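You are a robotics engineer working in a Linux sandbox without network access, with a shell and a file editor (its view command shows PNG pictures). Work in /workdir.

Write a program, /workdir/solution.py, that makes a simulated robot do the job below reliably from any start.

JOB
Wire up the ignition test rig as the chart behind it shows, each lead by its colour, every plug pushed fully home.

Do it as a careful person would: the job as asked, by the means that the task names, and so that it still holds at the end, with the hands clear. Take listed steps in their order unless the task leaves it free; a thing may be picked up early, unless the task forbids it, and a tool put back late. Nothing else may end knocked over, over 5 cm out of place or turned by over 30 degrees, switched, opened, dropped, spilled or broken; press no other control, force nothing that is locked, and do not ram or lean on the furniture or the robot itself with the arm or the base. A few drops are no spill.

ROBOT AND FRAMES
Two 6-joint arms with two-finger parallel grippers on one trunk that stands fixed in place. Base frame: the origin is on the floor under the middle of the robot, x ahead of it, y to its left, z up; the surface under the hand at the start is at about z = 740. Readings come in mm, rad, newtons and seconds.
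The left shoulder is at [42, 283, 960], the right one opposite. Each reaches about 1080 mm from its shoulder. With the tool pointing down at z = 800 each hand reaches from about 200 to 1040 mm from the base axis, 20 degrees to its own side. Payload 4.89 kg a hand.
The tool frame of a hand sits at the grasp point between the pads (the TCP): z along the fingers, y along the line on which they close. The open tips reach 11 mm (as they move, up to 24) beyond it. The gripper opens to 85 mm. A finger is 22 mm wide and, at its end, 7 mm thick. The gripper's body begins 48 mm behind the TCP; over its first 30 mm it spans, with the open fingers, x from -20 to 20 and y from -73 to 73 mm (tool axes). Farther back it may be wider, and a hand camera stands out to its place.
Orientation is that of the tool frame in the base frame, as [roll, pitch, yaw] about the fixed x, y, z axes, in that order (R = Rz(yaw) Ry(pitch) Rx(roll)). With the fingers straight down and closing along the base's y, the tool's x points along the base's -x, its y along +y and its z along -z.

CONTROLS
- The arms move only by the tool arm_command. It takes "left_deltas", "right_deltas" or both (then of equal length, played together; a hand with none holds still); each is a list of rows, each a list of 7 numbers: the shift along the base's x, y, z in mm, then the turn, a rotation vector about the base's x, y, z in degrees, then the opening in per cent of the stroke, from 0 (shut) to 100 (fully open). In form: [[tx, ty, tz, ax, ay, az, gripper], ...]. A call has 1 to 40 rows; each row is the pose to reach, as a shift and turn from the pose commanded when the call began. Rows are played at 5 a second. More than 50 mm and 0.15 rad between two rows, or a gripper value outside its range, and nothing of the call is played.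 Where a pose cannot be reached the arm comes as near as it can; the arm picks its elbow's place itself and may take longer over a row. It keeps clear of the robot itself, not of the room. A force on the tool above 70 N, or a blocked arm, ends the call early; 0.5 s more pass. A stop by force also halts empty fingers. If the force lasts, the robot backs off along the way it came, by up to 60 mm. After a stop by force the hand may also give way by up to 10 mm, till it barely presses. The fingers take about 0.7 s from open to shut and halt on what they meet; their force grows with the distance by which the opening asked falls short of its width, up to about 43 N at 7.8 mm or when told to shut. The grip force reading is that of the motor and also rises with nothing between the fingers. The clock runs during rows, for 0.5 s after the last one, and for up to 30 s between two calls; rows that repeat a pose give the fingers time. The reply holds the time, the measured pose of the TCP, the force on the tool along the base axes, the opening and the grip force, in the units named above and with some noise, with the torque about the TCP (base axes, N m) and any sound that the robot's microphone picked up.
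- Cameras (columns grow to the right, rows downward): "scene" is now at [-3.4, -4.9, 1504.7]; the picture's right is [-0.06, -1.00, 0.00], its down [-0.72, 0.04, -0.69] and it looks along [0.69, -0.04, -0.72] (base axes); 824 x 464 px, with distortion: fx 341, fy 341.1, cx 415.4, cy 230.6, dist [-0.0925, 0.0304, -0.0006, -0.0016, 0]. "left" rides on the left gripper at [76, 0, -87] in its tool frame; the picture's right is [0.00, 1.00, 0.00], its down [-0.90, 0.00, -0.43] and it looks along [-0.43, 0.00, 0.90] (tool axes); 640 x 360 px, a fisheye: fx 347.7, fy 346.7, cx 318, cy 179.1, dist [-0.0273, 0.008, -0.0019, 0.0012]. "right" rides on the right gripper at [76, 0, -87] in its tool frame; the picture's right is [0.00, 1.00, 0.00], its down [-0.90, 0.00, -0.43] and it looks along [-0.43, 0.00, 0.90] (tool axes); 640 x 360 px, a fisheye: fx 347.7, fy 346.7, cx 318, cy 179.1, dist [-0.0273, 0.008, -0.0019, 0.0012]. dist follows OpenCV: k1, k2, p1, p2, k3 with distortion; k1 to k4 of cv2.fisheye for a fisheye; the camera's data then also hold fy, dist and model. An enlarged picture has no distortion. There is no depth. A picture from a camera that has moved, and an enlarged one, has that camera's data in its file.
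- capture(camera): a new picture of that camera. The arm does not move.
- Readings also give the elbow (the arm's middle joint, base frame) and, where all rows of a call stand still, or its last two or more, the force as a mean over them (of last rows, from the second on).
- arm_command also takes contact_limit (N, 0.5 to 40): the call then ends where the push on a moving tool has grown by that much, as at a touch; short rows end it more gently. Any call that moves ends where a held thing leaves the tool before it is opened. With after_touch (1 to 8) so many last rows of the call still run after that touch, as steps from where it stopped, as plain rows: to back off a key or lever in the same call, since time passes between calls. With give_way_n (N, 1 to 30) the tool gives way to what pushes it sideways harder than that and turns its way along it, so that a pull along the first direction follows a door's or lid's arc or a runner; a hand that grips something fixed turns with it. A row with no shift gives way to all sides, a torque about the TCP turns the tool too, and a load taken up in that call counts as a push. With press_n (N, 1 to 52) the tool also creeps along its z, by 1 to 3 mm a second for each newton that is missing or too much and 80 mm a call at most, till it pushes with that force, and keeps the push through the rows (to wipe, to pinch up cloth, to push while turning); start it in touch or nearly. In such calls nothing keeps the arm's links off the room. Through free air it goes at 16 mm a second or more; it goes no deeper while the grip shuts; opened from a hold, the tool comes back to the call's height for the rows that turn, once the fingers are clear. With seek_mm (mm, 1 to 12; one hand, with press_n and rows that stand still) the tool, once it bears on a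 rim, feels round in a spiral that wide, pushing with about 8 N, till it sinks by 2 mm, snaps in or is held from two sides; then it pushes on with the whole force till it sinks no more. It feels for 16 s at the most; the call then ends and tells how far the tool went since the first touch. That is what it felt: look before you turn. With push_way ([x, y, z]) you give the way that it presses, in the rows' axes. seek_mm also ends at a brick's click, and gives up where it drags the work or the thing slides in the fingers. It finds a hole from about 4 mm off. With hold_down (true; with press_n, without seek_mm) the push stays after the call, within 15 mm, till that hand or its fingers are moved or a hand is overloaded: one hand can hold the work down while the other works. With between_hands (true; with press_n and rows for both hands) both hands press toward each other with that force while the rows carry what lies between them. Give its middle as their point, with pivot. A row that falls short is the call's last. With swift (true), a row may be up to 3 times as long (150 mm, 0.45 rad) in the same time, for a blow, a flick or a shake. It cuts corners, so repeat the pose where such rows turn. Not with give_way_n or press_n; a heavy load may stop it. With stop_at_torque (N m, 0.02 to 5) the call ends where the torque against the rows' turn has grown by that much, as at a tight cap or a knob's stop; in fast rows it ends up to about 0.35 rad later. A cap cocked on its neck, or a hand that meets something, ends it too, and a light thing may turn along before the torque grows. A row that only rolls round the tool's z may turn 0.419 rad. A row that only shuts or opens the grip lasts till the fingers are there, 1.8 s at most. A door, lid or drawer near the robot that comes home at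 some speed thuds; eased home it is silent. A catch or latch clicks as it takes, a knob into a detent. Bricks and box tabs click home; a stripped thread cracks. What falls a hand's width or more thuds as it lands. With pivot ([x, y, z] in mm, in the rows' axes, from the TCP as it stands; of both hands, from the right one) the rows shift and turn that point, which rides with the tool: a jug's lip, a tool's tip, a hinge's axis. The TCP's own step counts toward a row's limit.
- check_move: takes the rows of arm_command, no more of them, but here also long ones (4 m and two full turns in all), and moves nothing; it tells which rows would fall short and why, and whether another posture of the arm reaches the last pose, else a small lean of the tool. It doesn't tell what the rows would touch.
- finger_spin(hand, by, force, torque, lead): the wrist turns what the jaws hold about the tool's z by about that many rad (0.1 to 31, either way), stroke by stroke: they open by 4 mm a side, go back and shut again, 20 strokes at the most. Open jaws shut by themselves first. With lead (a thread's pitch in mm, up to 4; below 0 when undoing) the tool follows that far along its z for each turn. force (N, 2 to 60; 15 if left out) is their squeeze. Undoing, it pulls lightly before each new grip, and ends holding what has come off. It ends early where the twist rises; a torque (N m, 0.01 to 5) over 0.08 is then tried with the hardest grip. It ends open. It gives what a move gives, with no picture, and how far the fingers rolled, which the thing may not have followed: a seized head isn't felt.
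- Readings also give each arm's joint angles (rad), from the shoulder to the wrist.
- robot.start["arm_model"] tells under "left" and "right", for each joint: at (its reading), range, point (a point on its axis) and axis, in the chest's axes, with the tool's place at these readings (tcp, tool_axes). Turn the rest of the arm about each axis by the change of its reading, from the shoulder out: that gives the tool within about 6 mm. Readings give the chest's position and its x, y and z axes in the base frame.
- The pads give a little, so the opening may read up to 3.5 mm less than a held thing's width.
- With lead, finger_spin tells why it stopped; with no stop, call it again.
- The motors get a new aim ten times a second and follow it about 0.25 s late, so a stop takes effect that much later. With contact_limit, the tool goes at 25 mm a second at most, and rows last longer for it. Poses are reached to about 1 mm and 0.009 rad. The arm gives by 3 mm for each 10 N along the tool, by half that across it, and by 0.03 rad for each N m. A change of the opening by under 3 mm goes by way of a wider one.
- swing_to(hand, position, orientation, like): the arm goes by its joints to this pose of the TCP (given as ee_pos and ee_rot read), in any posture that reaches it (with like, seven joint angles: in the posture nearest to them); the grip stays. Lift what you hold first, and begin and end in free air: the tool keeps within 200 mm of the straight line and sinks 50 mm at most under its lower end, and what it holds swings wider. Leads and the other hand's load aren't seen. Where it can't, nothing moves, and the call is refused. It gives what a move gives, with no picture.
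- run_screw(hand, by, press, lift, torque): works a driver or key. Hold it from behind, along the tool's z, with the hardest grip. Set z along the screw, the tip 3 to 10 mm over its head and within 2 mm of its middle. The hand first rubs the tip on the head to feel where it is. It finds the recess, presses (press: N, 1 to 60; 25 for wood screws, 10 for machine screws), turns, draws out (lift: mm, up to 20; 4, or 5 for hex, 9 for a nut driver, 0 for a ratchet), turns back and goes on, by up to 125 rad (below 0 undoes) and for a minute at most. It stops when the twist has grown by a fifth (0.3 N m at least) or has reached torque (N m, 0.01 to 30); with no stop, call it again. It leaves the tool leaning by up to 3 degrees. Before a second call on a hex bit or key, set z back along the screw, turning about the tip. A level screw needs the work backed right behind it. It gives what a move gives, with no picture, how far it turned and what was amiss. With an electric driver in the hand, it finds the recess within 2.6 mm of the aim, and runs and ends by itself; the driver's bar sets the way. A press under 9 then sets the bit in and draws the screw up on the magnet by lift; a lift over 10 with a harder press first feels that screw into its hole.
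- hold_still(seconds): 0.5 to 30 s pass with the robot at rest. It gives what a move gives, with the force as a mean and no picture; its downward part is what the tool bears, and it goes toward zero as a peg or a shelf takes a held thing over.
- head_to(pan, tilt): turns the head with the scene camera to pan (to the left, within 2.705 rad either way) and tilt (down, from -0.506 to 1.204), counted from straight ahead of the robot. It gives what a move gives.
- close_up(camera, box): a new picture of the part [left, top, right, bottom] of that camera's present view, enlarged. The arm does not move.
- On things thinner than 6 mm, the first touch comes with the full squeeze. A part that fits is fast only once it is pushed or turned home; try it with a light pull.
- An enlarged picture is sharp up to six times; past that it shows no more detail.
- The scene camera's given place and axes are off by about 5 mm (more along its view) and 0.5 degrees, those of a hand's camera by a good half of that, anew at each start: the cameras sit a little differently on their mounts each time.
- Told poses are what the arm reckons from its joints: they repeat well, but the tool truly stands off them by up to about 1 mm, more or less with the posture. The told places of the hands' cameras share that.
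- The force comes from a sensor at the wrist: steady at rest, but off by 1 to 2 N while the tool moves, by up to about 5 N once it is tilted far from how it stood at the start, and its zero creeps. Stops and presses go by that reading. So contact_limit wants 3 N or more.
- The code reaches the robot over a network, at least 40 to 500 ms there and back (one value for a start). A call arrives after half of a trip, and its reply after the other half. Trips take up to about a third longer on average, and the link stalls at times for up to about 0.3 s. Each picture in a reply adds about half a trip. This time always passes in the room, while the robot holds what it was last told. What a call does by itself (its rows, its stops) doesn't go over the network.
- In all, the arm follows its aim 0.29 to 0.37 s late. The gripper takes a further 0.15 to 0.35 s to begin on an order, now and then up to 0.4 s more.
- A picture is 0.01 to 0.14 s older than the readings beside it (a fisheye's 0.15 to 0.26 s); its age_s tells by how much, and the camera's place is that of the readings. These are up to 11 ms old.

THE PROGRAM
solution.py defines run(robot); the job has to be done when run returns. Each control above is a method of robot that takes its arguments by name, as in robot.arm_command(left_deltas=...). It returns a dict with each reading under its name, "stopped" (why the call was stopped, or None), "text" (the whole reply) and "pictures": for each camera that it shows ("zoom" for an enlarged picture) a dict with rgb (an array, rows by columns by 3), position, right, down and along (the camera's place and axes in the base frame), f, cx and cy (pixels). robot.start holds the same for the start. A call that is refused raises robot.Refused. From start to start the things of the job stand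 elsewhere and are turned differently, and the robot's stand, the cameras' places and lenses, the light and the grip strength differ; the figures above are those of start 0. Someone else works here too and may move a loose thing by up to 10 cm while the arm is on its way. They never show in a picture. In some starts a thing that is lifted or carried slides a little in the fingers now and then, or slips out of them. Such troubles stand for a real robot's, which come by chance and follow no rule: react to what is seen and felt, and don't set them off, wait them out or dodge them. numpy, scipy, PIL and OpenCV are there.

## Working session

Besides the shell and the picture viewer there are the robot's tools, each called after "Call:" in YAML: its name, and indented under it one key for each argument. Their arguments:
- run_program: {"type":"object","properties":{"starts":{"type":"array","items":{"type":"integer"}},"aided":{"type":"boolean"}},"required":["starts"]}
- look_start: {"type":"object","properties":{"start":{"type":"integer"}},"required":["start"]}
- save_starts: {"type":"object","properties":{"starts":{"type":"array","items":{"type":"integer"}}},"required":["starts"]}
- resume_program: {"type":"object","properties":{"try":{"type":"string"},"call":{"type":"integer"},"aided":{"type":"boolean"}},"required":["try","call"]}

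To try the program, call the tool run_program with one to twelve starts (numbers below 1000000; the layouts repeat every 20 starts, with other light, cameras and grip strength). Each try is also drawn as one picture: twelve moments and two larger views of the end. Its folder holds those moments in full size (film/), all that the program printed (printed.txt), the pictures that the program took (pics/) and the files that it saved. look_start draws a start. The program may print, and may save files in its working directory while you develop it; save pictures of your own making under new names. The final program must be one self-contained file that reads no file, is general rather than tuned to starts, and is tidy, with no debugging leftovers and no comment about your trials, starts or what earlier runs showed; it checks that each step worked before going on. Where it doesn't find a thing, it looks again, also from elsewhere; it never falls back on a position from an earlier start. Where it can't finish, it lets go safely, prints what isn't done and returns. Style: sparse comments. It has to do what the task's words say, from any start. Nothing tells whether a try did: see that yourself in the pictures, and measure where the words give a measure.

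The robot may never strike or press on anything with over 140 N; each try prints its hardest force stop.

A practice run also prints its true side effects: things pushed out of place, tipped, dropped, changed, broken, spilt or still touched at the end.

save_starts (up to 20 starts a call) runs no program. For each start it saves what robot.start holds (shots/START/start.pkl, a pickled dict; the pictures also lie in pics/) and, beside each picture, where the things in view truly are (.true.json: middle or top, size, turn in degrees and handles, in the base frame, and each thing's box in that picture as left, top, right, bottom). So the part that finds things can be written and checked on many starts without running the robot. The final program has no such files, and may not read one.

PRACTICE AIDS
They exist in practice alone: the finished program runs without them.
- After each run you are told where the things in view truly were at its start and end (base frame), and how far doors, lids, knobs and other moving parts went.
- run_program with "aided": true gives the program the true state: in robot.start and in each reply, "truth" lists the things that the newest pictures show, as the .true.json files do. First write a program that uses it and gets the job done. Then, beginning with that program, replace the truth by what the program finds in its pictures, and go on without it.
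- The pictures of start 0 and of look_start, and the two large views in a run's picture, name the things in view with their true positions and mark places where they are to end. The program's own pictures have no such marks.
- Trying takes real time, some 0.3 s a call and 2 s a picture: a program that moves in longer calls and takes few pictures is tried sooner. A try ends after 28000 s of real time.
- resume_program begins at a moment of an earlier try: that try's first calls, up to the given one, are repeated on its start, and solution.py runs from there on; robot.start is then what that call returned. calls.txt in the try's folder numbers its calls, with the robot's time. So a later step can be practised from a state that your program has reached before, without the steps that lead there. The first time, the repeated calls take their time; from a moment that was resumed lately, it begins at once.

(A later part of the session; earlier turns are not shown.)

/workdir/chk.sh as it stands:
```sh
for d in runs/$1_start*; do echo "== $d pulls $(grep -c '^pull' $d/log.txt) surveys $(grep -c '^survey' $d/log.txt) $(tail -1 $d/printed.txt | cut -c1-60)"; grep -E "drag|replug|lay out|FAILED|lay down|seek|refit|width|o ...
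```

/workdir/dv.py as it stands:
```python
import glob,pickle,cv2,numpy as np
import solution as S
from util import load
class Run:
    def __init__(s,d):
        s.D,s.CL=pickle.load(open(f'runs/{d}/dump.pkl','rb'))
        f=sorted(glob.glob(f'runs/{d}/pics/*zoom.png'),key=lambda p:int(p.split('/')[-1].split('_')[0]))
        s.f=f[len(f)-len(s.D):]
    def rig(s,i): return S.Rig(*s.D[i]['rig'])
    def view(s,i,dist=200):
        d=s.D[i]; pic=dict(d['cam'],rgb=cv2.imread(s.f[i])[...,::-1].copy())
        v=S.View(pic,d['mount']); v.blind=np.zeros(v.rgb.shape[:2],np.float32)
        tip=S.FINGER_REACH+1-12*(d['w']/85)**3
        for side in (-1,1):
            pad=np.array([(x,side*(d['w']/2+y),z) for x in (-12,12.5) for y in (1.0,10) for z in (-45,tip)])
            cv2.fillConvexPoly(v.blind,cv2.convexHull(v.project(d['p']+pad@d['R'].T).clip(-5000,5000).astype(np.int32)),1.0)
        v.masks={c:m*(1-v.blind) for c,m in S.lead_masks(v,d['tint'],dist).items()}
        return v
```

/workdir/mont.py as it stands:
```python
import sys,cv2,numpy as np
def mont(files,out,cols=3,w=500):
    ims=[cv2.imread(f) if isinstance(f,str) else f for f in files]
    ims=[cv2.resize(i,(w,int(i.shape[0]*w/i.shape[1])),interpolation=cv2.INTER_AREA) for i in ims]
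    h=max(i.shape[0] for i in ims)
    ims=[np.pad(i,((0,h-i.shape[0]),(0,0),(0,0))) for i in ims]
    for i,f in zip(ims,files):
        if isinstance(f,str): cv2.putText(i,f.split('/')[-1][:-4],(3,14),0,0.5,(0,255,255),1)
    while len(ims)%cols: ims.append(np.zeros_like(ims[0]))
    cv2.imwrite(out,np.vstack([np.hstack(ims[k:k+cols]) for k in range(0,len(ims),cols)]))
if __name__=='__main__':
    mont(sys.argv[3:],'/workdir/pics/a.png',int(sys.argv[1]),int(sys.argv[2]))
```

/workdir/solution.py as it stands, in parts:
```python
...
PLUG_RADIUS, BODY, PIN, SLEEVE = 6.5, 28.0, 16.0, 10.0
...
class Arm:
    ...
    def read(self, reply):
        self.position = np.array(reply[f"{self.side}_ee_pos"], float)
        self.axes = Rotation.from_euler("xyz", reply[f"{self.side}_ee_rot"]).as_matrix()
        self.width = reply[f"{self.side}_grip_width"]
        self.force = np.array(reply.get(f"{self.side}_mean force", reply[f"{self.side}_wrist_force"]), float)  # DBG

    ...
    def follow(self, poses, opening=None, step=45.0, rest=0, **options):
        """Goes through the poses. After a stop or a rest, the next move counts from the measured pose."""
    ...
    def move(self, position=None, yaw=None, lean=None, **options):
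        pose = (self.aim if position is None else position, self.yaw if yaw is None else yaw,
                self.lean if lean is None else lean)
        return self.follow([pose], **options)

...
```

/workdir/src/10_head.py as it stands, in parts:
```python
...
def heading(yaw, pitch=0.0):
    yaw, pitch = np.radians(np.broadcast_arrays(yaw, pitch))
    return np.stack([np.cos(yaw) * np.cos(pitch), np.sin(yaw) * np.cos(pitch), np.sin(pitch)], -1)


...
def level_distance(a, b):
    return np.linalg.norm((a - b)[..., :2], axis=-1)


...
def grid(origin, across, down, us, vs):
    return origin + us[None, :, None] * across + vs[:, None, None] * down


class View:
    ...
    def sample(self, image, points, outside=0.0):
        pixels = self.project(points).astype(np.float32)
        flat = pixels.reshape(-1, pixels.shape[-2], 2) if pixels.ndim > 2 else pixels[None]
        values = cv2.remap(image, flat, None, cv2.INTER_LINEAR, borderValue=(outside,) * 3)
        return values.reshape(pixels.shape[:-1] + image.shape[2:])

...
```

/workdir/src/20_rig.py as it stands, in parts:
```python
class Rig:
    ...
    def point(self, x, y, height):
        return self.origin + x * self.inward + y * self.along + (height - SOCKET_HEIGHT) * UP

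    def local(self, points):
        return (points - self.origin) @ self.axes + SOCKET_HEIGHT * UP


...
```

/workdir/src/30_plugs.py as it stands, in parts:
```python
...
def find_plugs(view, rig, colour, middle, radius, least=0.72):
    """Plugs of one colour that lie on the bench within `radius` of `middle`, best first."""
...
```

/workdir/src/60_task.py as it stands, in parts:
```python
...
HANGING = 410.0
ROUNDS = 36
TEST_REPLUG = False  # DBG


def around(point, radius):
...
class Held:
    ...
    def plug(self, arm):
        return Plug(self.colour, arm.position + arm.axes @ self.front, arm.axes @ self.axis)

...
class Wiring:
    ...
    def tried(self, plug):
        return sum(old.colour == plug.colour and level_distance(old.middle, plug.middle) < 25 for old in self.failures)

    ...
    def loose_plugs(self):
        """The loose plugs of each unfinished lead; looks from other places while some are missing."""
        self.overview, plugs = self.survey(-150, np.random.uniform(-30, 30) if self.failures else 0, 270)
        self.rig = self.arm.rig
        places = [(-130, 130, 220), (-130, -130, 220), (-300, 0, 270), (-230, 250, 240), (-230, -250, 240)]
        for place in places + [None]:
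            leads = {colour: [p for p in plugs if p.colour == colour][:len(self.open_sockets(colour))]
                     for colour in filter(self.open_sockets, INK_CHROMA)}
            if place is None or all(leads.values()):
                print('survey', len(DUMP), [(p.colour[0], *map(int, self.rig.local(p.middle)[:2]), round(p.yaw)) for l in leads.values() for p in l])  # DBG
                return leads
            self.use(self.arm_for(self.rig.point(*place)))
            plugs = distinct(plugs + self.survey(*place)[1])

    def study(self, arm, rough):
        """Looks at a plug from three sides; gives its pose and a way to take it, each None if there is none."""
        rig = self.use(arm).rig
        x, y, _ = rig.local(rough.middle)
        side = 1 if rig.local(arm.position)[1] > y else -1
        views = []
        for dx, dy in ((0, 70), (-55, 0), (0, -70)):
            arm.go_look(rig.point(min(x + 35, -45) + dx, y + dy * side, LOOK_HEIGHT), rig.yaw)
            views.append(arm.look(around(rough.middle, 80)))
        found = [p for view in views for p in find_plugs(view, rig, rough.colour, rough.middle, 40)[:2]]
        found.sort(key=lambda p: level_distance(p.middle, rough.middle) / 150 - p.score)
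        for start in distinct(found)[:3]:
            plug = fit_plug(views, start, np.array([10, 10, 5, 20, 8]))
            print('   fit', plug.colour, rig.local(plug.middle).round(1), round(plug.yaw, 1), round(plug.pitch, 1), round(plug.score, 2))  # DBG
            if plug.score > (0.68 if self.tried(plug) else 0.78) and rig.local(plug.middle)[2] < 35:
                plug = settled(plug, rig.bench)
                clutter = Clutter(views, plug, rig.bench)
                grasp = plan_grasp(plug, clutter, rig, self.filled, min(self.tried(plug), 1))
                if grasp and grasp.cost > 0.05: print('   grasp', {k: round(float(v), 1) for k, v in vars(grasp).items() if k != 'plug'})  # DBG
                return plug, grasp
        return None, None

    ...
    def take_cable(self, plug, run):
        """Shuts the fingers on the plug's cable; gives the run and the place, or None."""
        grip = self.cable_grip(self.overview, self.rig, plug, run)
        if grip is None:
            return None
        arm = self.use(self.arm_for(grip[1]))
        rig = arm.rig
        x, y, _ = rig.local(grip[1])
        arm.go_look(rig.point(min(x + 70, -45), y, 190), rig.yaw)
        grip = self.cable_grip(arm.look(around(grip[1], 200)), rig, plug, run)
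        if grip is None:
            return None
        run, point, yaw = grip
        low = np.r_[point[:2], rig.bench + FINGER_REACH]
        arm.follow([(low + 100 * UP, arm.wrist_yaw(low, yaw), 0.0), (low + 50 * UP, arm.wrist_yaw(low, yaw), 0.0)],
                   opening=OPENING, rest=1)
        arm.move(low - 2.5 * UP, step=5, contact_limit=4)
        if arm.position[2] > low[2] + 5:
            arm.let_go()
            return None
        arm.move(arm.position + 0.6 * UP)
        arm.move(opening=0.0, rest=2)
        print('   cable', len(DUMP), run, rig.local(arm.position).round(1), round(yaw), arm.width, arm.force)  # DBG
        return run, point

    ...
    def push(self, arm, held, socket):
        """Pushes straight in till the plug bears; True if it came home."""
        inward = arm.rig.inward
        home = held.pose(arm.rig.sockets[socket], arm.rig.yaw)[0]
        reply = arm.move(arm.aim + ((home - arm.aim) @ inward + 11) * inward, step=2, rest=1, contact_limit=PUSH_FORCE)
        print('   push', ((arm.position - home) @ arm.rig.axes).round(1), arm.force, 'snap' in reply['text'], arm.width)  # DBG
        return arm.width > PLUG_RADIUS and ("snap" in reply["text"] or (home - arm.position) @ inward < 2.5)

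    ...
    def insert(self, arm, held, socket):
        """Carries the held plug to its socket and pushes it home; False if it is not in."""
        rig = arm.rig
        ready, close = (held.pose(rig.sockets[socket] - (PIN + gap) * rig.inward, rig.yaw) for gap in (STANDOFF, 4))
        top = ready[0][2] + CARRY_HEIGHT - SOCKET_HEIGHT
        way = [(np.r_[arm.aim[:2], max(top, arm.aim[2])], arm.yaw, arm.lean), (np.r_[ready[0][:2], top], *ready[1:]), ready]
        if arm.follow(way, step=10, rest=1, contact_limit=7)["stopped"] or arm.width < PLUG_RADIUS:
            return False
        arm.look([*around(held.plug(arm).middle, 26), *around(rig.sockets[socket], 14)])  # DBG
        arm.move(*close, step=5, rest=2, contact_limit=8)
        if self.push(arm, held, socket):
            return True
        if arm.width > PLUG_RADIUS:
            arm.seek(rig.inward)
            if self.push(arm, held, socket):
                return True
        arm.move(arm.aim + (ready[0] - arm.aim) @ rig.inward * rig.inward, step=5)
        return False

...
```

View /workdir/pics/a.png

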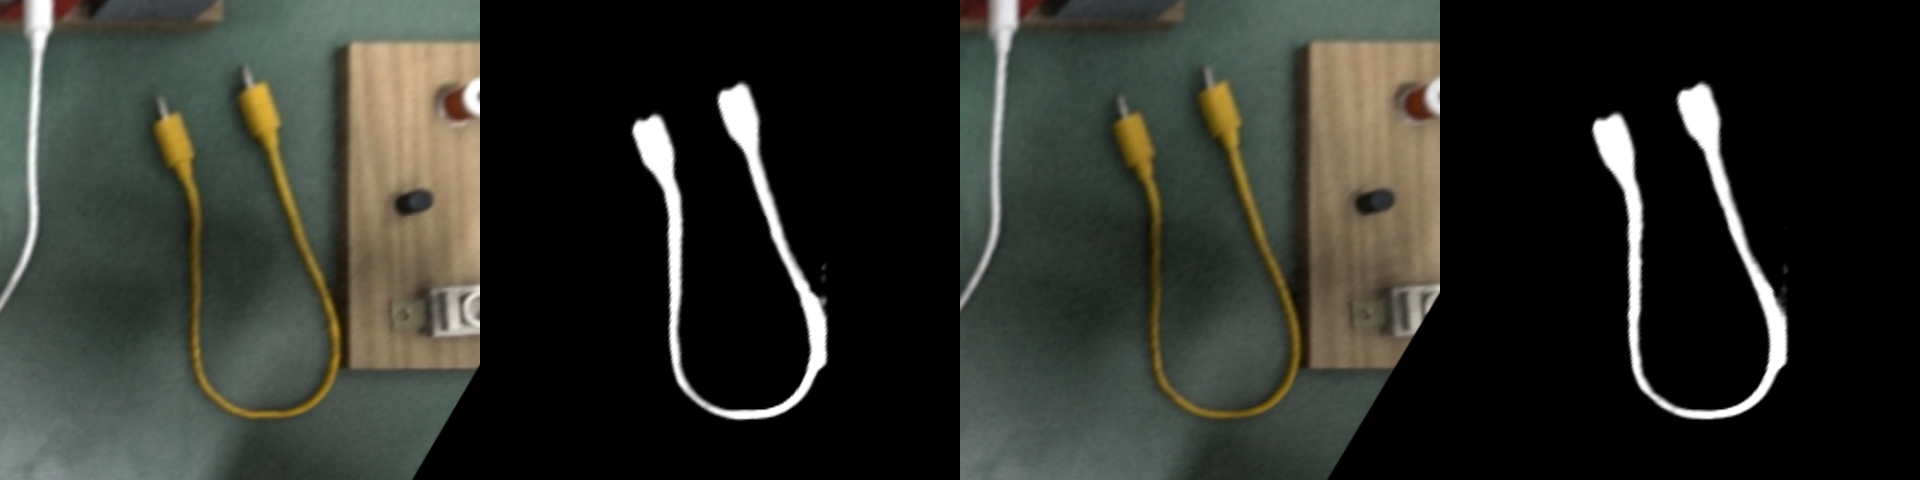

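```bash
cd /workdir && python3 - <<'EOF'
p='src/60_task.py'
s=open(p).read()
s=s.replace("((0, 70), (-55, 0), (0, -70))","((0, 70), (-85, 0), (0, -70))")
s=s.replace('''        for place in places + [None]:
''','''        for place in places + [None]:
            plugs.sort(key=lambda plug: 0.12 * self.tried(plug) - plug.score)
''')
s=s.replace('''        rig = arm.rig
        ready, close = (held.pose''','''        rig = arm.rig
        fault = INJECT.pop(0) if INJECT else None  # DBG
        if fault: print('INJ', fault)  # DBG
        if isinstance(fault, int): held.front = held.front + [0, 0, fault]  # DBG
        ready, close = (held.pose''')
s=s.replace('''        if arm.follow(way, step=10, rest=1, contact_limit=7)["stopped"] or arm.width < PLUG_RADIUS:
''','''        if fault in ('drop', 'dropmid'):  # DBG
            arm.follow(way if fault == 'drop' else [way[0], ((way[0][0] + way[1][0]) / 2, (way[0][1] + way[1][1]) / 2, way[1][2])], step=10, contact_limit=7); arm.move(opening=24.0, rest=2); arm.move(opening=0.0, rest=2)  # DBG
            return False  # DBG
        if arm.follow(way, step=10, rest=1, contact_limit=7)["stopped"] or arm.width < PLUG_RADIUS:
''')
s=s.replace('''        if self.push(arm, held, socket):
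            return True
        if arm.width''','''        if fault == 'short':  # DBG
            arm.move(arm.aim + (PIN + 4 - 3) * rig.inward, step=2, rest=2); return True  # DBG
        if self.push(arm, held, socket):
            return True
        if arm.width''')
s=s.replace('''TEST_REPLUG = False  # DBG
''','''TEST_REPLUG = False  # DBG
INJECT = [4, 'short', -8, None, 'drop', None, 'drop', None, 'dropmid', None, 'drop', None, 'dropmid', None, 'drop', None]  # DBG
''')
s=s.replace("ROUNDS = 36","ROUNDS = 50")
open(p,'w').write(s)
EOF
cat src/*.py > solution.py && python3 -c "import solution"
```

```text
(no output)
```

Call:
run_program:
  starts: [40,42,45,47,49,53]

```text
start 40: the program ran to its end; ended at 856 s after 433 calls; force stops 0; side effects: none; picture: runs/011_start40/film.png
truly, at the start (base frame, mm): red lead middle [639.0, 76.0, 744.0]; red plug middle [729.0, 153.0, 746.0], turned -65.0 degrees; red plug middle [756.0, 103.0, 746.0], turned -63.0 degrees; blue lead middle [628.0, 307.0, 743.0]; blue plug middle [746.0, 274.0, 746.0], turned -125.0 degrees; blue plug middle [714.0, 228.0, 746.0], turned -125.0 degrees; green lead middle [596.0, 46.0, 743.0]; green plug middle [714.0, 28.0, 747.0], turned -112.0 degrees; green plug middle [692.0, -24.0, 746.0], turned -112.0 degrees; yellow lead middle [637.0, -291.0, 743.0]; yellow plug middle [732.0, -220.0, 746.0], turned -67.0 degrees; yellow plug middle [754.0, -271.0, 746.0], turned -67.0 degrees; white lead middle [637.0, -109.0, 743.0]; white plug middle [754.0, -90.0, 746.0], turned -94.0 degrees; white plug middle [750.0, -145.0, 746.0], turned -94.0 degrees; round magnet middle [700.0, -388.0, 754.0], turned 90.0 degrees
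truly, at the end (base frame, mm): red lead middle [690.0, 133.0, 765.0]; red plug middle [799.0, 225.0, 785.0], turned -90.0 degrees; red plug middle [799.0, 45.0, 785.0], turned -90.0 degrees; blue lead middle [687.0, 124.0, 761.0]; blue plug middle [799.0, 185.0, 785.0], turned -90.0 degrees; blue plug middle [799.0, 85.0, 785.0], turned -90.0 degrees; green lead middle [691.0, 54.0, 763.0]; green plug middle [799.0, 145.0, 785.0], turned -90.0 degrees; green plug middle [799.0, -35.0, 785.0], turned -90.0 degrees; yellow lead middle [697.0, -111.0, 768.0]; yellow plug middle [799.0, 5.0, 785.0], turned -90.0 degrees; yellow plug middle [799.0, -225.0, 785.0], turned -90.0 degrees; white lead middle [686.0, -115.0, 762.0]; white plug middle [799.0, -75.0, 785.0], turned -90.0 degrees; white plug middle [799.0, -145.0, 785.0], turned -90.0 degrees; black grommet middle [625.0, 393.0, 760.0], turned 90.0 degrees
All ten plugs are home.

start 42: the program ran to its end; ended at 806 s after 450 calls; force stops 0; side effects: none; picture: runs/011_start42/film.png
truly, at the start (base frame, mm): red lead middle [625.0, 163.0, 743.0]; red plug middle [744.0, 178.0, 746.0], turned -96.0 degrees; red plug middle [737.0, 123.0, 746.0], turned -96.0 degrees; blue lead middle [566.0, 276.0, 743.0]; blue plug middle [685.0, 287.0, 746.0], turned -99.0 degrees; blue plug middle [677.0, 232.0, 746.0], turned -99.0 degrees; green lead middle [648.0, 32.0, 743.0]; green plug middle [762.0, 51.0, 746.0], turned -88.0 degrees; green plug middle [764.0, -5.0, 746.0], turned -88.0 degrees; yellow lead middle [563.0, -164.0, 743.0]; yellow plug middle [681.0, -175.0, 746.0], turned -109.0 degrees; yellow plug middle [663.0, -228.0, 746.0], turned -109.0 degrees; white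 lead middle [574.0, -39.0, 743.0]; white plug middle [691.0, -22.0, 746.0], turned -95.0 degrees; white plug middle [687.0, -77.0, 746.0], turned -95.0 degrees; coil bracket middle [635.0, -370.0, 755.0], turned -86.0 degrees
truly, at the end (base frame, mm): red lead middle [691.0, 185.0, 762.0]; red plug middle [799.0, 275.0, 785.0], turned -90.0 degrees; red plug middle [799.0, 95.0, 785.0], turned -90.0 degrees; blue lead middle [686.0, 182.0, 763.0]; blue plug middle [799.0, 235.0, 785.0], turned -90.0 degrees; blue plug middle [799.0, 135.0, 785.0], turned -90.0 degrees; green lead middle [692.0, 112.0, 762.0]; green plug middle [799.0, 195.0, 785.0], turned -89.0 degrees; green plug middle [799.0, 15.0, 785.0], turned -90.0 degrees; yellow lead middle [697.0, -61.0, 767.0]; yellow plug middle [799.0, 55.0, 785.0], turned -90.0 degrees; yellow plug middle [799.0, -175.0, 785.0], turned -90.0 degrees; white lead middle [686.0, -59.0, 762.0]; white plug middle [799.0, -25.0, 785.0], turned -90.0 degrees; white plug middle [799.0, -95.0, 785.0], turned -90.0 degrees; black grommet middle [625.0, 443.0, 760.0], turned 90.0 degrees
All ten plugs are home.

start 45: the program ran to its end; ended at 718 s after 422 calls; force stops 0; side effects: none; picture: runs/011_start45/film.png
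truly, at the start (base frame, mm): red lead middle [628.0, 134.0, 743.0]; red plug middle [741.0, 172.0, 746.0], turned -85.0 degrees; red plug middle [746.0, 116.0, 746.0], turned -85.0 degrees; blue lead middle [636.0, 280.0, 743.0]; blue plug middle [751.0, 312.0, 746.0], turned -88.0 degrees; blue plug middle [753.0, 257.0, 746.0], turned -88.0 degrees; green lead middle [603.0, -46.0, 744.0]; green plug middle [715.0, 17.0, 746.0], turned -74.0 degrees; green plug middle [711.0, -42.0, 746.0], turned -69.0 degrees; yellow lead middle [639.0, -279.0, 743.0]; yellow plug middle [737.0, -211.0, 746.0], turned -69.0 degrees; yellow plug middle [757.0, -263.0, 746.0], turned -69.0 degrees; white lead middle [623.0, -138.0, 744.0]; white plug middle [733.0, -110.0, 746.0], turned -90.0 degrees; white plug middle [745.0, -163.0, 746.0], turned -92.0 degrees; round magnet middle [700.0, -388.0, 754.0], turned 90.0 degrees
truly, at the end (base frame, mm): red lead middle [690.0, 133.0, 765.0]; red plug middle [799.0, 225.0, 785.0], turned -90.0 degrees; red plug middle [799.0, 45.0, 785.0], turned -90.0 degrees; blue lead middle [687.0, 139.0, 761.0]; blue plug middle [799.0, 185.0, 785.0], turned -90.0 degrees; blue plug middle [799.0, 85.0, 785.0], turned -90.0 degrees; green lead middle [692.0, 51.0, 763.0]; green plug middle [799.0, 145.0, 785.0], turned -90.0 degrees; green plug middle [799.0, -35.0, 785.0], turned -90.0 degrees; yellow lead middle [702.0, -119.0, 774.0]; yellow plug middle [799.0, -225.0, 785.0], turned 90.0 degrees; yellow plug middle [799.0, 5.0, 785.0], turned -90.0 degrees; white lead middle [695.0, -79.0, 761.0]; white plug middle [799.0, -75.0, 785.0], turned -90.0 degrees; white plug middle [799.0, -145.0, 785.0], turned -90.0 degrees; black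 grommet middle [625.0, 393.0, 760.0], turned 90.0 degrees
All ten plugs are home.

start 47: the program ran to its end; ended at 1735 s after 881 calls; force stops 0; side effects: none; picture: runs/011_start47/film.png
truly, at the start (base frame, mm): red lead middle [550.0, 105.0, 744.0]; red plug middle [643.0, 167.0, 746.0], turned -71.0 degrees; red plug middle [678.0, 115.0, 747.0], turned -73.0 degrees; blue lead middle [595.0, 279.0, 743.0]; blue plug middle [711.0, 306.0, 746.0], turned -91.0 degrees; blue plug middle [710.0, 250.0, 746.0], turned -91.0 degrees; green lead middle [551.0, 82.0, 744.0]; green plug middle [671.0, 51.0, 746.0], turned -118.0 degrees; green plug middle [635.0, 6.0, 746.0], turned -115.0 degrees; yellow lead middle [576.0, -195.0, 743.0]; yellow plug middle [695.0, -182.0, 746.0], turned -97.0 degrees; yellow plug middle [688.0, -237.0, 746.0], turned -97.0 degrees; white lead middle [551.0, -39.0, 743.0]; white plug middle [670.0, -52.0, 746.0], turned -110.0 degrees; white plug middle [650.0, -105.0, 746.0], turned -110.0 degrees; black grommet middle [575.0, 443.0, 760.0], turned 90.0 degrees
truly, at the end (base frame, mm): red lead middle [640.0, 186.0, 765.0]; red plug middle [749.0, 275.0, 785.0], turned -90.0 degrees; red plug middle [749.0, 95.0, 785.0], turned -90.0 degrees; blue lead middle [633.0, 180.0, 761.0]; blue plug middle [744.0, 235.0, 784.0], turned -90.0 degrees; blue plug middle [749.0, 135.0, 785.0], turned -90.0 degrees; green lead middle [643.0, 108.0, 762.0]; green plug middle [749.0, 195.0, 785.0], turned -90.0 degrees; green plug middle [749.0, 15.0, 785.0], turned -90.0 degrees; yellow lead middle [684.0, -214.0, 765.0]; yellow plug middle [746.0, -175.0, 785.0], turned -89.0 degrees; yellow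 plug middle [750.0, -136.0, 759.0], turned 35.0 degrees; white lead middle [636.0, -61.0, 762.0]; white plug middle [749.0, -25.0, 785.0], turned -90.0 degrees; white plug middle [749.0, -95.0, 785.0], turned -89.0 degrees; black grommet middle [575.0, 443.0, 760.0], turned 90.0 degrees
Not done: no plug in socket 3

start 49: the program ran to its end; ended at 711 s after 403 calls; force stops 0; side effects: none; picture: runs/011_start49/film.png
truly, at the start (base frame, mm): red lead middle [509.0, 97.0, 743.0]; red plug middle [591.0, 184.0, 746.0], turned -56.0 degrees; red plug middle [621.0, 137.0, 746.0], turned -57.0 degrees; blue lead middle [537.0, 289.0, 743.0]; blue plug middle [642.0, 345.0, 746.0], turned -76.0 degrees; blue plug middle [656.0, 291.0, 746.0], turned -76.0 degrees; green lead middle [504.0, 5.0, 744.0]; green plug middle [591.0, 75.0, 747.0], turned -70.0 degrees; green plug middle [632.0, 21.0, 746.0], turned -72.0 degrees; yellow lead middle [449.0, -215.0, 743.0]; yellow plug middle [543.0, -143.0, 746.0], turned -66.0 degrees; yellow plug middle [566.0, -194.0, 746.0], turned -66.0 degrees; white lead middle [524.0, -114.0, 744.0]; white plug middle [640.0, -79.0, 746.0], turned -94.0 degrees; white plug middle [636.0, -135.0, 746.0], turned -94.0 degrees; round magnet middle [600.0, -338.0, 754.0], turned 90.0 degrees
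truly, at the end (base frame, mm): red lead middle [590.0, 184.0, 766.0]; red plug middle [699.0, 275.0, 785.0], turned -90.0 degrees; red plug middle [699.0, 95.0, 785.0], turned -90.0 degrees; blue lead middle [586.0, 181.0, 761.0]; blue plug middle [699.0, 235.0, 785.0], turned -90.0 degrees; blue plug middle [699.0, 135.0, 785.0], turned -90.0 degrees; green lead middle [591.0, 104.0, 763.0]; green plug middle [699.0, 195.0, 785.0], turned -89.0 degrees; green plug middle [699.0, 15.0, 785.0], turned -90.0 degrees; yellow lead middle [597.0, -60.0, 768.0]; yellow plug middle [699.0, 55.0, 785.0], turned -90.0 degrees; yellow plug middle [699.0, -175.0, 785.0], turned -90.0 degrees; white lead middle [588.0, -74.0, 763.0]; white plug middle [699.0, -25.0, 785.0], turned -90.0 degrees; white plug middle [699.0, -95.0, 785.0], turned -90.0 degrees; black grommet middle [525.0, 443.0, 760.0], turned 90.0 degrees
All ten plugs are home.

start 53: the program ran to its end; ended at 881 s after 458 calls; force stops 0; side effects: none; picture: runs/011_start53/film.png
truly, at the start (base frame, mm): red lead middle [549.0, 191.0, 747.0]; red plug middle [664.0, 155.0, 746.0], turned -123.0 degrees; red plug middle [634.0, 108.0, 746.0], turned -123.0 degrees; blue lead middle [458.0, 189.0, 743.0]; blue plug middle [567.0, 237.0, 746.0], turned -80.0 degrees; blue plug middle [577.0, 183.0, 746.0], turned -80.0 degrees; green lead middle [489.0, 34.0, 743.0]; green plug middle [607.0, 46.0, 746.0], turned -98.0 degrees; green plug middle [600.0, -9.0, 746.0], turned -98.0 degrees; yellow lead middle [460.0, -160.0, 743.0]; yellow plug middle [569.0, -207.0, 746.0], turned -127.0 degrees; yellow plug middle [535.0, -252.0, 746.0], turned -127.0 degrees; white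 lead middle [532.0, -78.0, 743.0]; white plug middle [648.0, -48.0, 746.0], turned -89.0 degrees; white plug middle [648.0, -104.0, 746.0], turned -89.0 degrees; round magnet middle [600.0, -388.0, 754.0], turned 90.0 degrees
truly, at the end (base frame, mm): red lead middle [590.0, 131.0, 766.0]; red plug middle [699.0, 225.0, 785.0], turned -90.0 degrees; red plug middle [699.0, 45.0, 785.0], turned -90.0 degrees; blue lead middle [586.0, 131.0, 761.0]; blue plug middle [699.0, 185.0, 785.0], turned -90.0 degrees; blue plug middle [699.0, 85.0, 785.0], turned -90.0 degrees; green lead middle [590.0, 58.0, 766.0]; green plug middle [699.0, 145.0, 785.0], turned -90.0 degrees; green plug middle [699.0, -35.0, 785.0], turned -90.0 degrees; yellow lead middle [597.0, -109.0, 767.0]; yellow plug middle [699.0, 5.0, 785.0], turned -90.0 degrees; yellow plug middle [699.0, -225.0, 785.0], turned -90.0 degrees; white lead middle [586.0, -114.0, 761.0]; white plug middle [699.0, -75.0, 785.0], turned -90.0 degrees; white plug middle [699.0, -145.0, 785.0], turned -90.0 degrees; black grommet middle [525.0, 393.0, 760.0], turned 90.0 degrees
All ten plugs are home.
```

```bash
cd /workdir && grep -vE "stop: stopped in row 1[01]|^calib|^chart|hold" runs/011_start47/log.txt | sed 's/the force on the tool changed by as much as/F/; s/stopped in //; s/time_s.*//' | awk '/job yellow/{f=1} f' | cut -c1-125 | head -95; echo; grep -A3 "^seat" runs/011_start4[025]/log.txt | grep -E "seat|push" | sed 's/True //g; s/seat //g' | cut -c1-130 | tail -14
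```

```text
job yellow K right 1.15 pic 44
   fit yellow [ -76.  -291.2    7.5] -7.4 -0.9 1.0
INJ drop
   FAILED
survey 51 [('r', -251, 93, -24), ('r', -208, 126, -18), ('g', -294, 33, -42), ('g', -232, 67, -30), ('y', -185, -278, -162)]
job green 4 left 0.43 pic 51
   fit green [-292.9   33.9    6.5] -39.0 0.2 1.0
   push [-0.8 -0.4 -0.1] [-0.5 -3.2  0.9] True 12.7
survey 59 [('r', -211, 120, 12), ('r', -221, 82, 54), ('g', -188, 92, 36), ('y', -195, -275, -168)]
job green C left 1.3 pic 59
   fit green [-184.4   95.1    6.5] 36.4 0.1 1.0
   grasp {'cost': 0.8, 'start': 36.0, 'shift': 0.0, 'turn': 0.0, 'opening': 24.0, 'lean': 6.0, 'leave': 36.0, 'yaw': 36.4}
   stop: row 9 (left h F w [-183.1   92.8   27.7] [2.9 0.5 0.3]
INJ dropmid
   FAILED
survey 67 [('r', -221, 121, 54), ('r', -189, 148, 72), ('g', -82, 141, 42), ('y', -176, -275, -156)]
pull red
   cable 68 192.0 [-251.3  -33.2   24.5] 6 2.7 [0.25 0.3  0.79]
   drawn to [-420.3  170.    26.1] -50 2.7
survey 70 [('r', -274, 169, -24), ('r', -238, 86, -30), ('g', -160, 122, 12), ('y', -189, -275, -162)]
job green C left 0.28 pic 70
   fit green [-160.   122.5    6. ] 11.4 -0.3 1.0
   push [ 0.6 -0.5 -0.3] [-0.9 -0.2  0.1] True 12.7
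survey 78 [('r', -273, 167, -24), ('r', -235, 85, -30), ('y', -181, -274, -156)]
job yellow K right 0.0 pic 78
   FAILED
survey 83 [('r', -234, 84, -30), ('r', -275, 169, -24), ('y', -186, -278, -162)]
job red A left 0.68 pic 83
   fit red [-273.2  167.6    6.7] -27.2 -0.2 1.0
INJ drop
   FAILED
survey 90 [('r', -229, 82, -72), ('r', -43, 218, -12), ('y', -188, -274, -162)]
job red 2 left 0.0 pic 90
   fit red [-228.9   82.6    6.3] -69.5 0.4 1.0
   push [-0.9 -0.6 -0.2] [-1.3 -0.4  0.5] True 12.7
survey 97 [('r', -45, 214, 24), ('y', -173, -274, -150)]
job red A left 1.3 pic 97
   fit red [-45.2 215.1   6.1] 24.3 0.2 1.0
   grasp {'cost': 0.1, 'start': 0.0, 'shift': 2.0, 'turn': 0.0, 'opening': 22.0, 'lean': 6.0, 'leave': 0.0, 'yaw': 24.3}
INJ dropmid
   FAILED
survey 104 [('r', -49, 216, 30), ('y', -195, -275, -168)]
job red A left 2.03 pic 104
   fit red [-48.6 216.6   5.6] 31.3 0.8 0.99
   grasp {'cost': 0.4, 'start': 0.0, 'shift': 0.0, 'turn': 0.0, 'opening': 24.0, 'lean': 6.0, 'leave': 0.0, 'yaw': 31.3}
   push [ 1.1 -0.5 -0.3] [-1.6 -0.2  0.5] True 12.7
survey 111 [('y', -161, -269, -144)]
drag yellow
   cable 112 48.0 [ -97.7 -231.9   28.4] 26 2.4 [ 0.74 -0.27  0.93]
   stop: row 8 (right   F  [ -56.7 -210.2   31.4] [ 0.5  0.2 -1.2]
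   drawn to [ -56.7 -210.2   31.4] 0 2.4
survey 114 [('y', -140, -279, -156), ('y', -55, -207, -168)]
job yellow K right 0.44 pic 114
   FAILED
survey 119 [('y', -56, -208, -162), ('y', -139, -278, -156)]
job yellow K right 1.45 pic 119
   FAILED
survey 124 [('y', -57, -205, -168), ('y', -154, -276, -174)]
drag yellow
   cable 125 64.0 [ -84.  -233.7   25.7] 48 1.9 [ 0.81 -0.19 -0.52]
   stop: row 6 (right   F  [ -51.9 -215.1   31.8] [ 0.7  0.2 -0.7]
   drawn to [ -51.9 -215.1   31.8] 0 1.9
survey 126 [('y', -30, -190, 0)]
job yellow K right 1.3 pic 126
   fit yellow [ -31.2 -189.4    7.7] 3.1 -0.0 0.88
   grasp {'cost': 1.3, 'start': -56.0, 'shift': 0.0, 'turn': 0.0, 'opening': 24.0, 'lean': 6.0, 'leave': -56.0, 'yaw': 3.1}
   refit 131 [ 2. -0.  0.] 0.8 0.91
   off aim [-2.2  1.4  0.9] [2.4 0.2 2.4]
INJ drop
   off aim [-1.8  1.4  1.2] [ 1.  -0.1 -0.8]
   off aim [-1.8  1.4  1.3] [ 0.77 -0.01 -0.62]
   FAILED
survey 133 [('y', -37, -226, 0)]
job yellow K right 1.11 pic 133
   fit yellow [ -44.8 -226.3    7.5] 5.6 1.1 0.89
   grasp {'cost': 1.1, 'start': -40.0, 'shift': 0.0, 'turn': 0.0, 'opening': 24.0, 'lean': 6.0, 'leave': -40.0, 'yaw': 5.6}
   refit 138 [ 2.5 -0.4  0.1] 3.2 0.88
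   push [-3.5 -0.5 -0.3] [-1.6 -0.9 -0.7] False 12.4
   seek 
   push [-2.  -1.1  0.7] [-3.1 -0.7 -1.3] True 11.9
survey 141 [('y', -34, -353, 0)]
job yellow 3 right 0.0 pic 141
   FAILED
survey 145 [('y', -28, -355, 0)]
job yellow 3 right 1.0 pic 145
   FAILED
survey 149 [('y', -30, -355, 0)]
drag yellow
   cable 150 72.0 [-114.4 -318.7   25.7] -43 3.2 [ 0.76  0.3  -0.37]
   drawn to [-168.1 -265.8   33.3] 0 3.2
survey 152 [('y', -151, -256, 174)]
job yellow 3 right 2.25 pic 152
   FAILED
survey 157 [('y', -148, -253, 174)]
job yellow 3 right 1.76 pic 157

runs/011_start40/log.txt:A -0.1; B -0.1; C -0.0; 1 0.0; 2 -0.3; 3 -0.2;    off aim [-7.6 -2.1  2.8] [0.  0.4 0.2]
runs/011_start40/log.txt:4 -0.2; 5 4.3;    hold 121 0.52 0.0
runs/011_start40/log.txt-   push [ 0.2  0.6 -0.1] [-0.5  0.9  0. ] 12.5
runs/011_start40/log.txt:S -0.2; K -0.5; 
runs/011_start40/log.txt:A -0.1; B -0.1; C -0.2; 1 0.1; 2 -0.3; 3 -0.1; 4 -0.3; 5 -0.3; S -0.2; K -0.6; 
runs/011_start42/log.txt:A -0.4; B -0.4; C -0.2; 1 0.1; 2 0.0; 3 -0.5; 4 4.9;    push [ 0.4 -0.5 -0. ] [ 0.8 -2.8  1.5] 12.4
runs/011_start42/log.txt:5 -0.7; S 0.0; K -0.3; 
runs/011_start42/log.txt:A -0.3; B -0.3; C -0.1; 1 0.2; 2 -0.0; 3 -0.5; 4 0.0; 5 -0.8; S -0.1; K -0.4; 
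runs/011_start45/log.txt:A -0.2; B -0.3; C -0.4; 1 -0.2; 2 -0.3; 3 -0.4; 4 -0.2; 5 -1.4; S 5.5;    hold 122 0.39 0.0
runs/011_start45/log.txt-   push [ 0.3 -0.2 -0. ] [-1.4 -0.2  0.1] 12.5
runs/011_start45/log.txt:K -0.2; 
runs/011_start45/log.txt:A -0.1; B -0.2; C -0.2; 1 -0.2; 2 -0.3; 3 -0.3; 4 -0.2; 5 -1.3; S -0.3; K -0.1; 
```

```bash
cd /workdir && grep -vE "stop: stopped in row 1[01]|^calib|^chart|hold" runs/011_start47/log.txt | sed 's/the force on the tool changed by as much as/F/; s/stopped in //; s/time_s.*//' | awk '/survey 157/{f=1} f' | cut -c1-100 | grep -vE "^job" | head -50;  python3 - <<'EOF'
from dv import *
from mont import mont
r=Run('011_start47'); ims=[]
for i in (43,50,77,113,140,151,156):
    v=r.view(i,360); rig=r.rig(i)
    print(i,[(rig.local(p.middle)[:2].round().tolist(),round(float(p.score),2)) for p in S.find_plugs(v,rig,'yellow',rig.point(-150,0,0),460,0.5)][:5])
    P=S.grid(rig.point(0,0,0),-rig.along,-rig.inward,np.arange(110,410,0.8),np.arange(-20,280,0.8))
    ims+=[v.sample(v.rgb,P)[...,::-1].copy(), cv2.cvtColor(np.uint8(255*v.sample(v.masks['yellow'],P)),cv2.COLOR_GRAY2BGR)]
mont(ims,'pics/a.png',6,320)
EOF
```

```text
survey 157 [('y', -148, -253, 174)]
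   FAILED
survey 162 [('y', -147, -256, 174)]
replug K
   pulled 11.9 [ 1.  -0.1 -0.2]
   lay out at [-374. -164.   -0.] -10
   push [ 1.1 -0.6  0. ] [-1.6 -0.6 -0.2] False 11.9
survey 167 [('y', -135, -274, -174)]
   FAILED
survey 172 [('y', -135, -275, -174)]
   FAILED
survey 177 [('y', -132, -274, -180)]
replug K
   pulled 11.9 [ 1.  -0.2 -0.3]
   lay out at [-367. -132.   -0.] -15
   push [ 0.3 -0.6  0.1] [-1.9 -1.3 -0.1] False 11.9
survey 182 [('y', -136, -275, -174)]
   FAILED
survey 187 [('y', -136, -273, -174)]
   FAILED
survey 192 [('y', -134, -273, -180)]
replug K
   pulled 11.9 [ 0.4 -0.2 -0.7]
   lay out at [-374. -164.   -0.] -10
   push [ 0.4 -0.2  0.1] [-3.3 -1.3  0. ] False 11.9
survey 197 [('y', -138, -269, -174)]
   FAILED
survey 202 [('y', -139, -270, -174)]
   FAILED
survey 207 [('y', -138, -270, -174)]
replug K
   pulled 11.9 [ 0.7 -0.4 -1.3]
   lay out at [-367. -132.   -0.] -15
   push [ 0.4 -0.4 -0.1] [-2.  -1.4 -1.4] False 11.9
survey 212 [('y', -136, -271, -180)]
   FAILED
survey 217 [('y', -138, -272, -174)]
   FAILED
survey 222 [('y', -139, -270, -174)]
replug K
   pulled 11.9 [0.9 0.1 0. ]
   lay out at [-374. -164.   -0.] -10
   push [ 0.5 -0.3 -0.1] [-2.  -1.2 -0.5] False 11.9
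survey 227 [('y', -137, -270, -180)]
   FAILED
survey 232 [('y', -137, -270, -180)]
   FAILED
survey 237 [('y', -137, -270, -180)]
replug K
   pulled 11.9 [ 0.5 -0.1 -0.9]
43 [([-68.0, -236.0], 0.98), ([-76.0, -291.0], 0.95), ([-127.0, -282.0], 0.57), ([-120.0, -230.0], 0.54)]
50 [([-189.0, -278.0], 0.76), ([-94.0, -234.0], 0.69), ([-153.0, -268.0], 0.67), ([-131.0, -214.0], 0.6), ([-171.0, -200.0], 0.59)]
77 [([-182.0, -274.0], 0.76), ([-95.0, -231.0], 0.68), ([-171.0, -198.0], 0.59), ([-233.0, -245.0], 0.59), ([-52.0, -213.0], 0.56)]
113 [([-143.0, -279.0], 0.77), ([-58.0, -207.0], 0.75), ([-30.0, -164.0], 0.64), ([-188.0, -244.0], 0.63), ([-141.0, -198.0], 0.56)]
140 [([-35.0, -353.0], 0.79), ([-11.0, -254.0], 0.68), ([-102.0, -332.0], 0.5)]
151 [([-154.0, -256.0], 0.75), ([-11.0, -286.0], 0.67), ([-31.0, -336.0], 0.66), ([-123.0, -305.0], 0.63), ([-67.0, -271.0], 0.57)]
156 [([-151.0, -253.0], 0.77), ([-12.0, -284.0], 0.67), ([-34.0, -333.0], 0.66), ([-106.0, -315.0], 0.62), ([-73.0, -267.0], 0.58)]
```

View /workdir/pics/a.png

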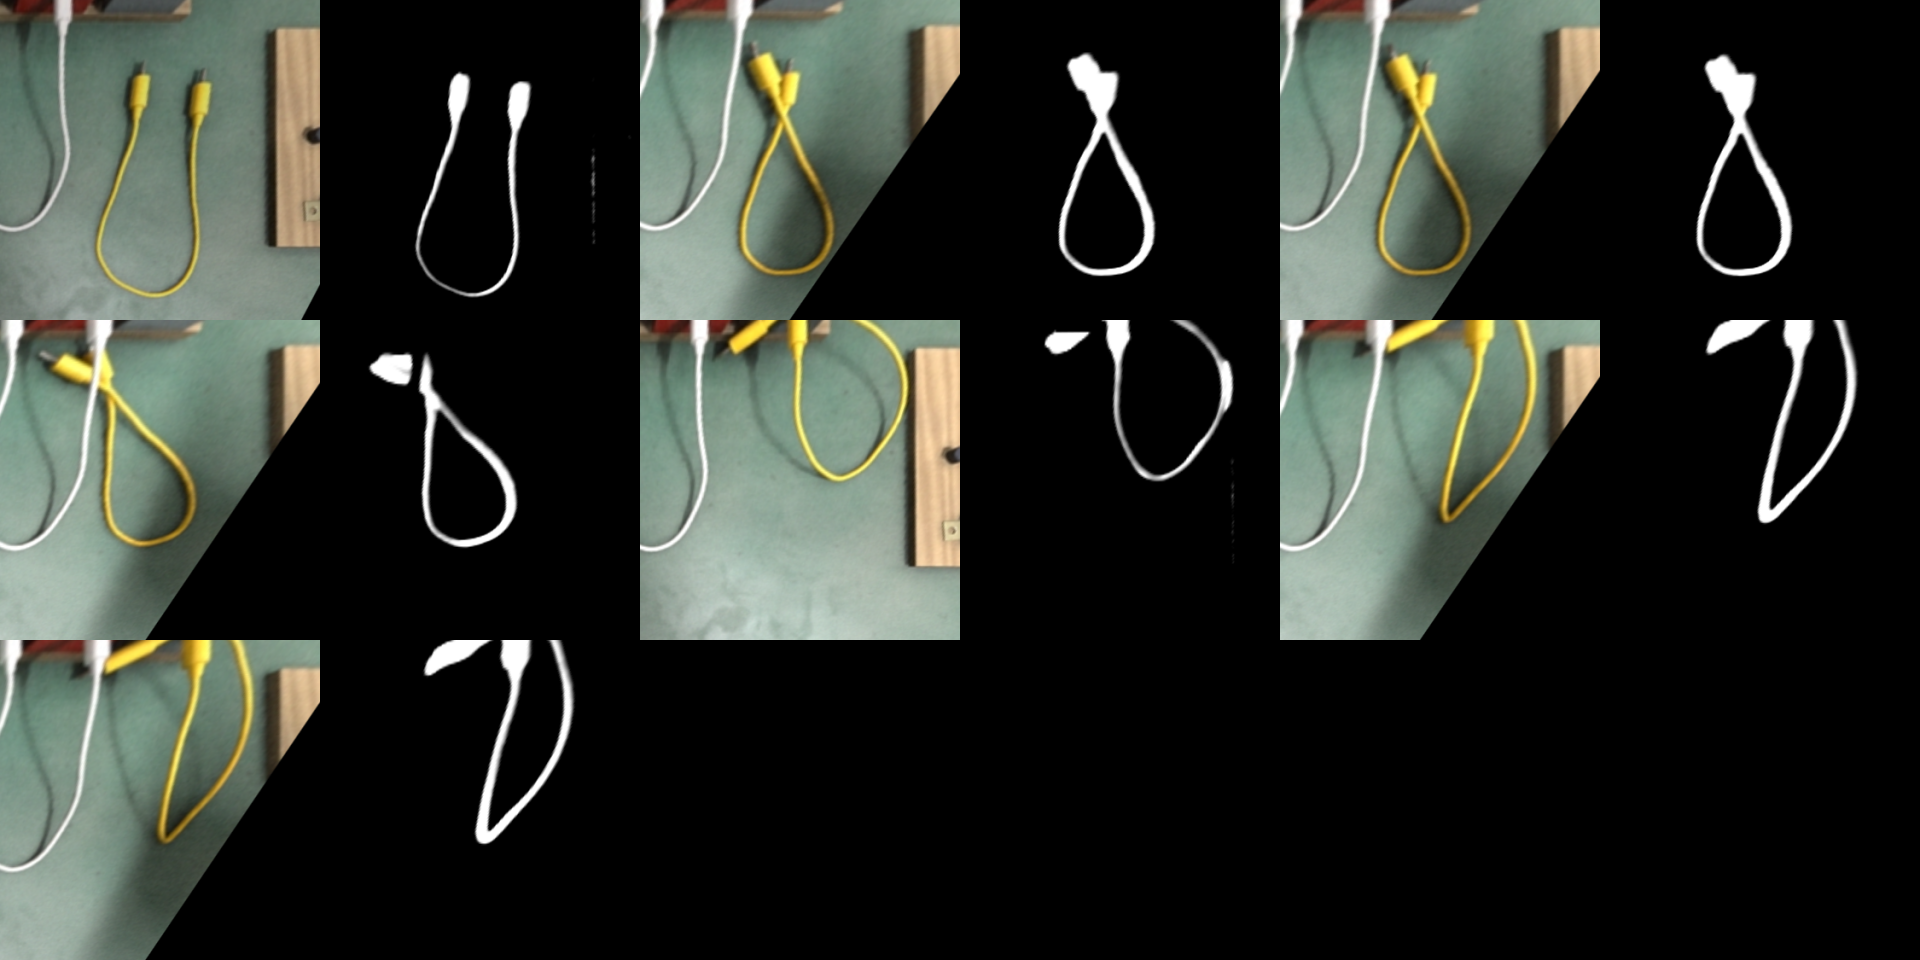

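```bash
cd /workdir && cat > t12.py <<'EOF'
from dv import *
import sys
from mont import mont
old=S.plug_template
def new():
    parts = [(np.arange(-12, 13, 3), (-4.7, -3.7, 0, 3.7, 4.7), 1.0),
             (np.arange(-12, 13, 3), (-10.5, 10.5), -0.7),
             ((-19, -22, -25, -28, -31), (-1, 1), 0.4),
             ((-23, -27, -31), (-7, 7), -0.3),
             ((21, 23, 25, 27), (-7.5,-4.5, -1.5, 1.5, 4.5,7.5), -0.95)]
    places = [complex(s, t) for along, across, _ in parts for s in along for t in across]
    weights = [w / len(along) / len(across) for along, across, w in parts for _ in along for _ in across]
    return np.array(places), np.array(weights) / 1.4
ims=[];n=0;same=0
for d in sys.argv[1:]:
    r=Run(d)
    for i in [i for i,e in enumerate(r.D) if e['p'][2]>980][:22:2]:
        v=r.view(i,360); rig=r.rig(i); n+=1
        for c in S.INK_CHROMA:
            res=[]
            for t in (old,new):
                S.plug_template=t; res.append([p for p in S.find_plugs(v,rig,c,rig.point(-150,0,0),460) if rig.local(p.middle)[0]<-25])
            for k,(A,B) in enumerate((res,res[::-1])):
                for p in A:
                    if all(S.level_distance(p.middle,q.middle)>6 for q in B):
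                        im=v.sample(v.rgb,S.grid(p.middle,S.heading(p.yaw-90),-p.axis,np.arange(-45,45,.6),np.arange(-45,45,.6)))[...,::-1].copy()
                        cv2.putText(im,('old','NEW')[k]+c[0]+' %.2f'%p.score,(2,14),0,.5,(255,0,255),1); ims.append(im)
                    elif k==0: same+=1
print(n,same,len(ims)); mont(ims[:72],'pics/a.png',12,150)
EOF
time python3 t12.py 011_start47 011_start40 011_start45 011_start53 010_start59 010_start57 010_start55 009_start43 010_start66 010_start68
```

```text
87 451 16
real	1m46.009s
user	3m19.732s
sys	0m7.806s
```

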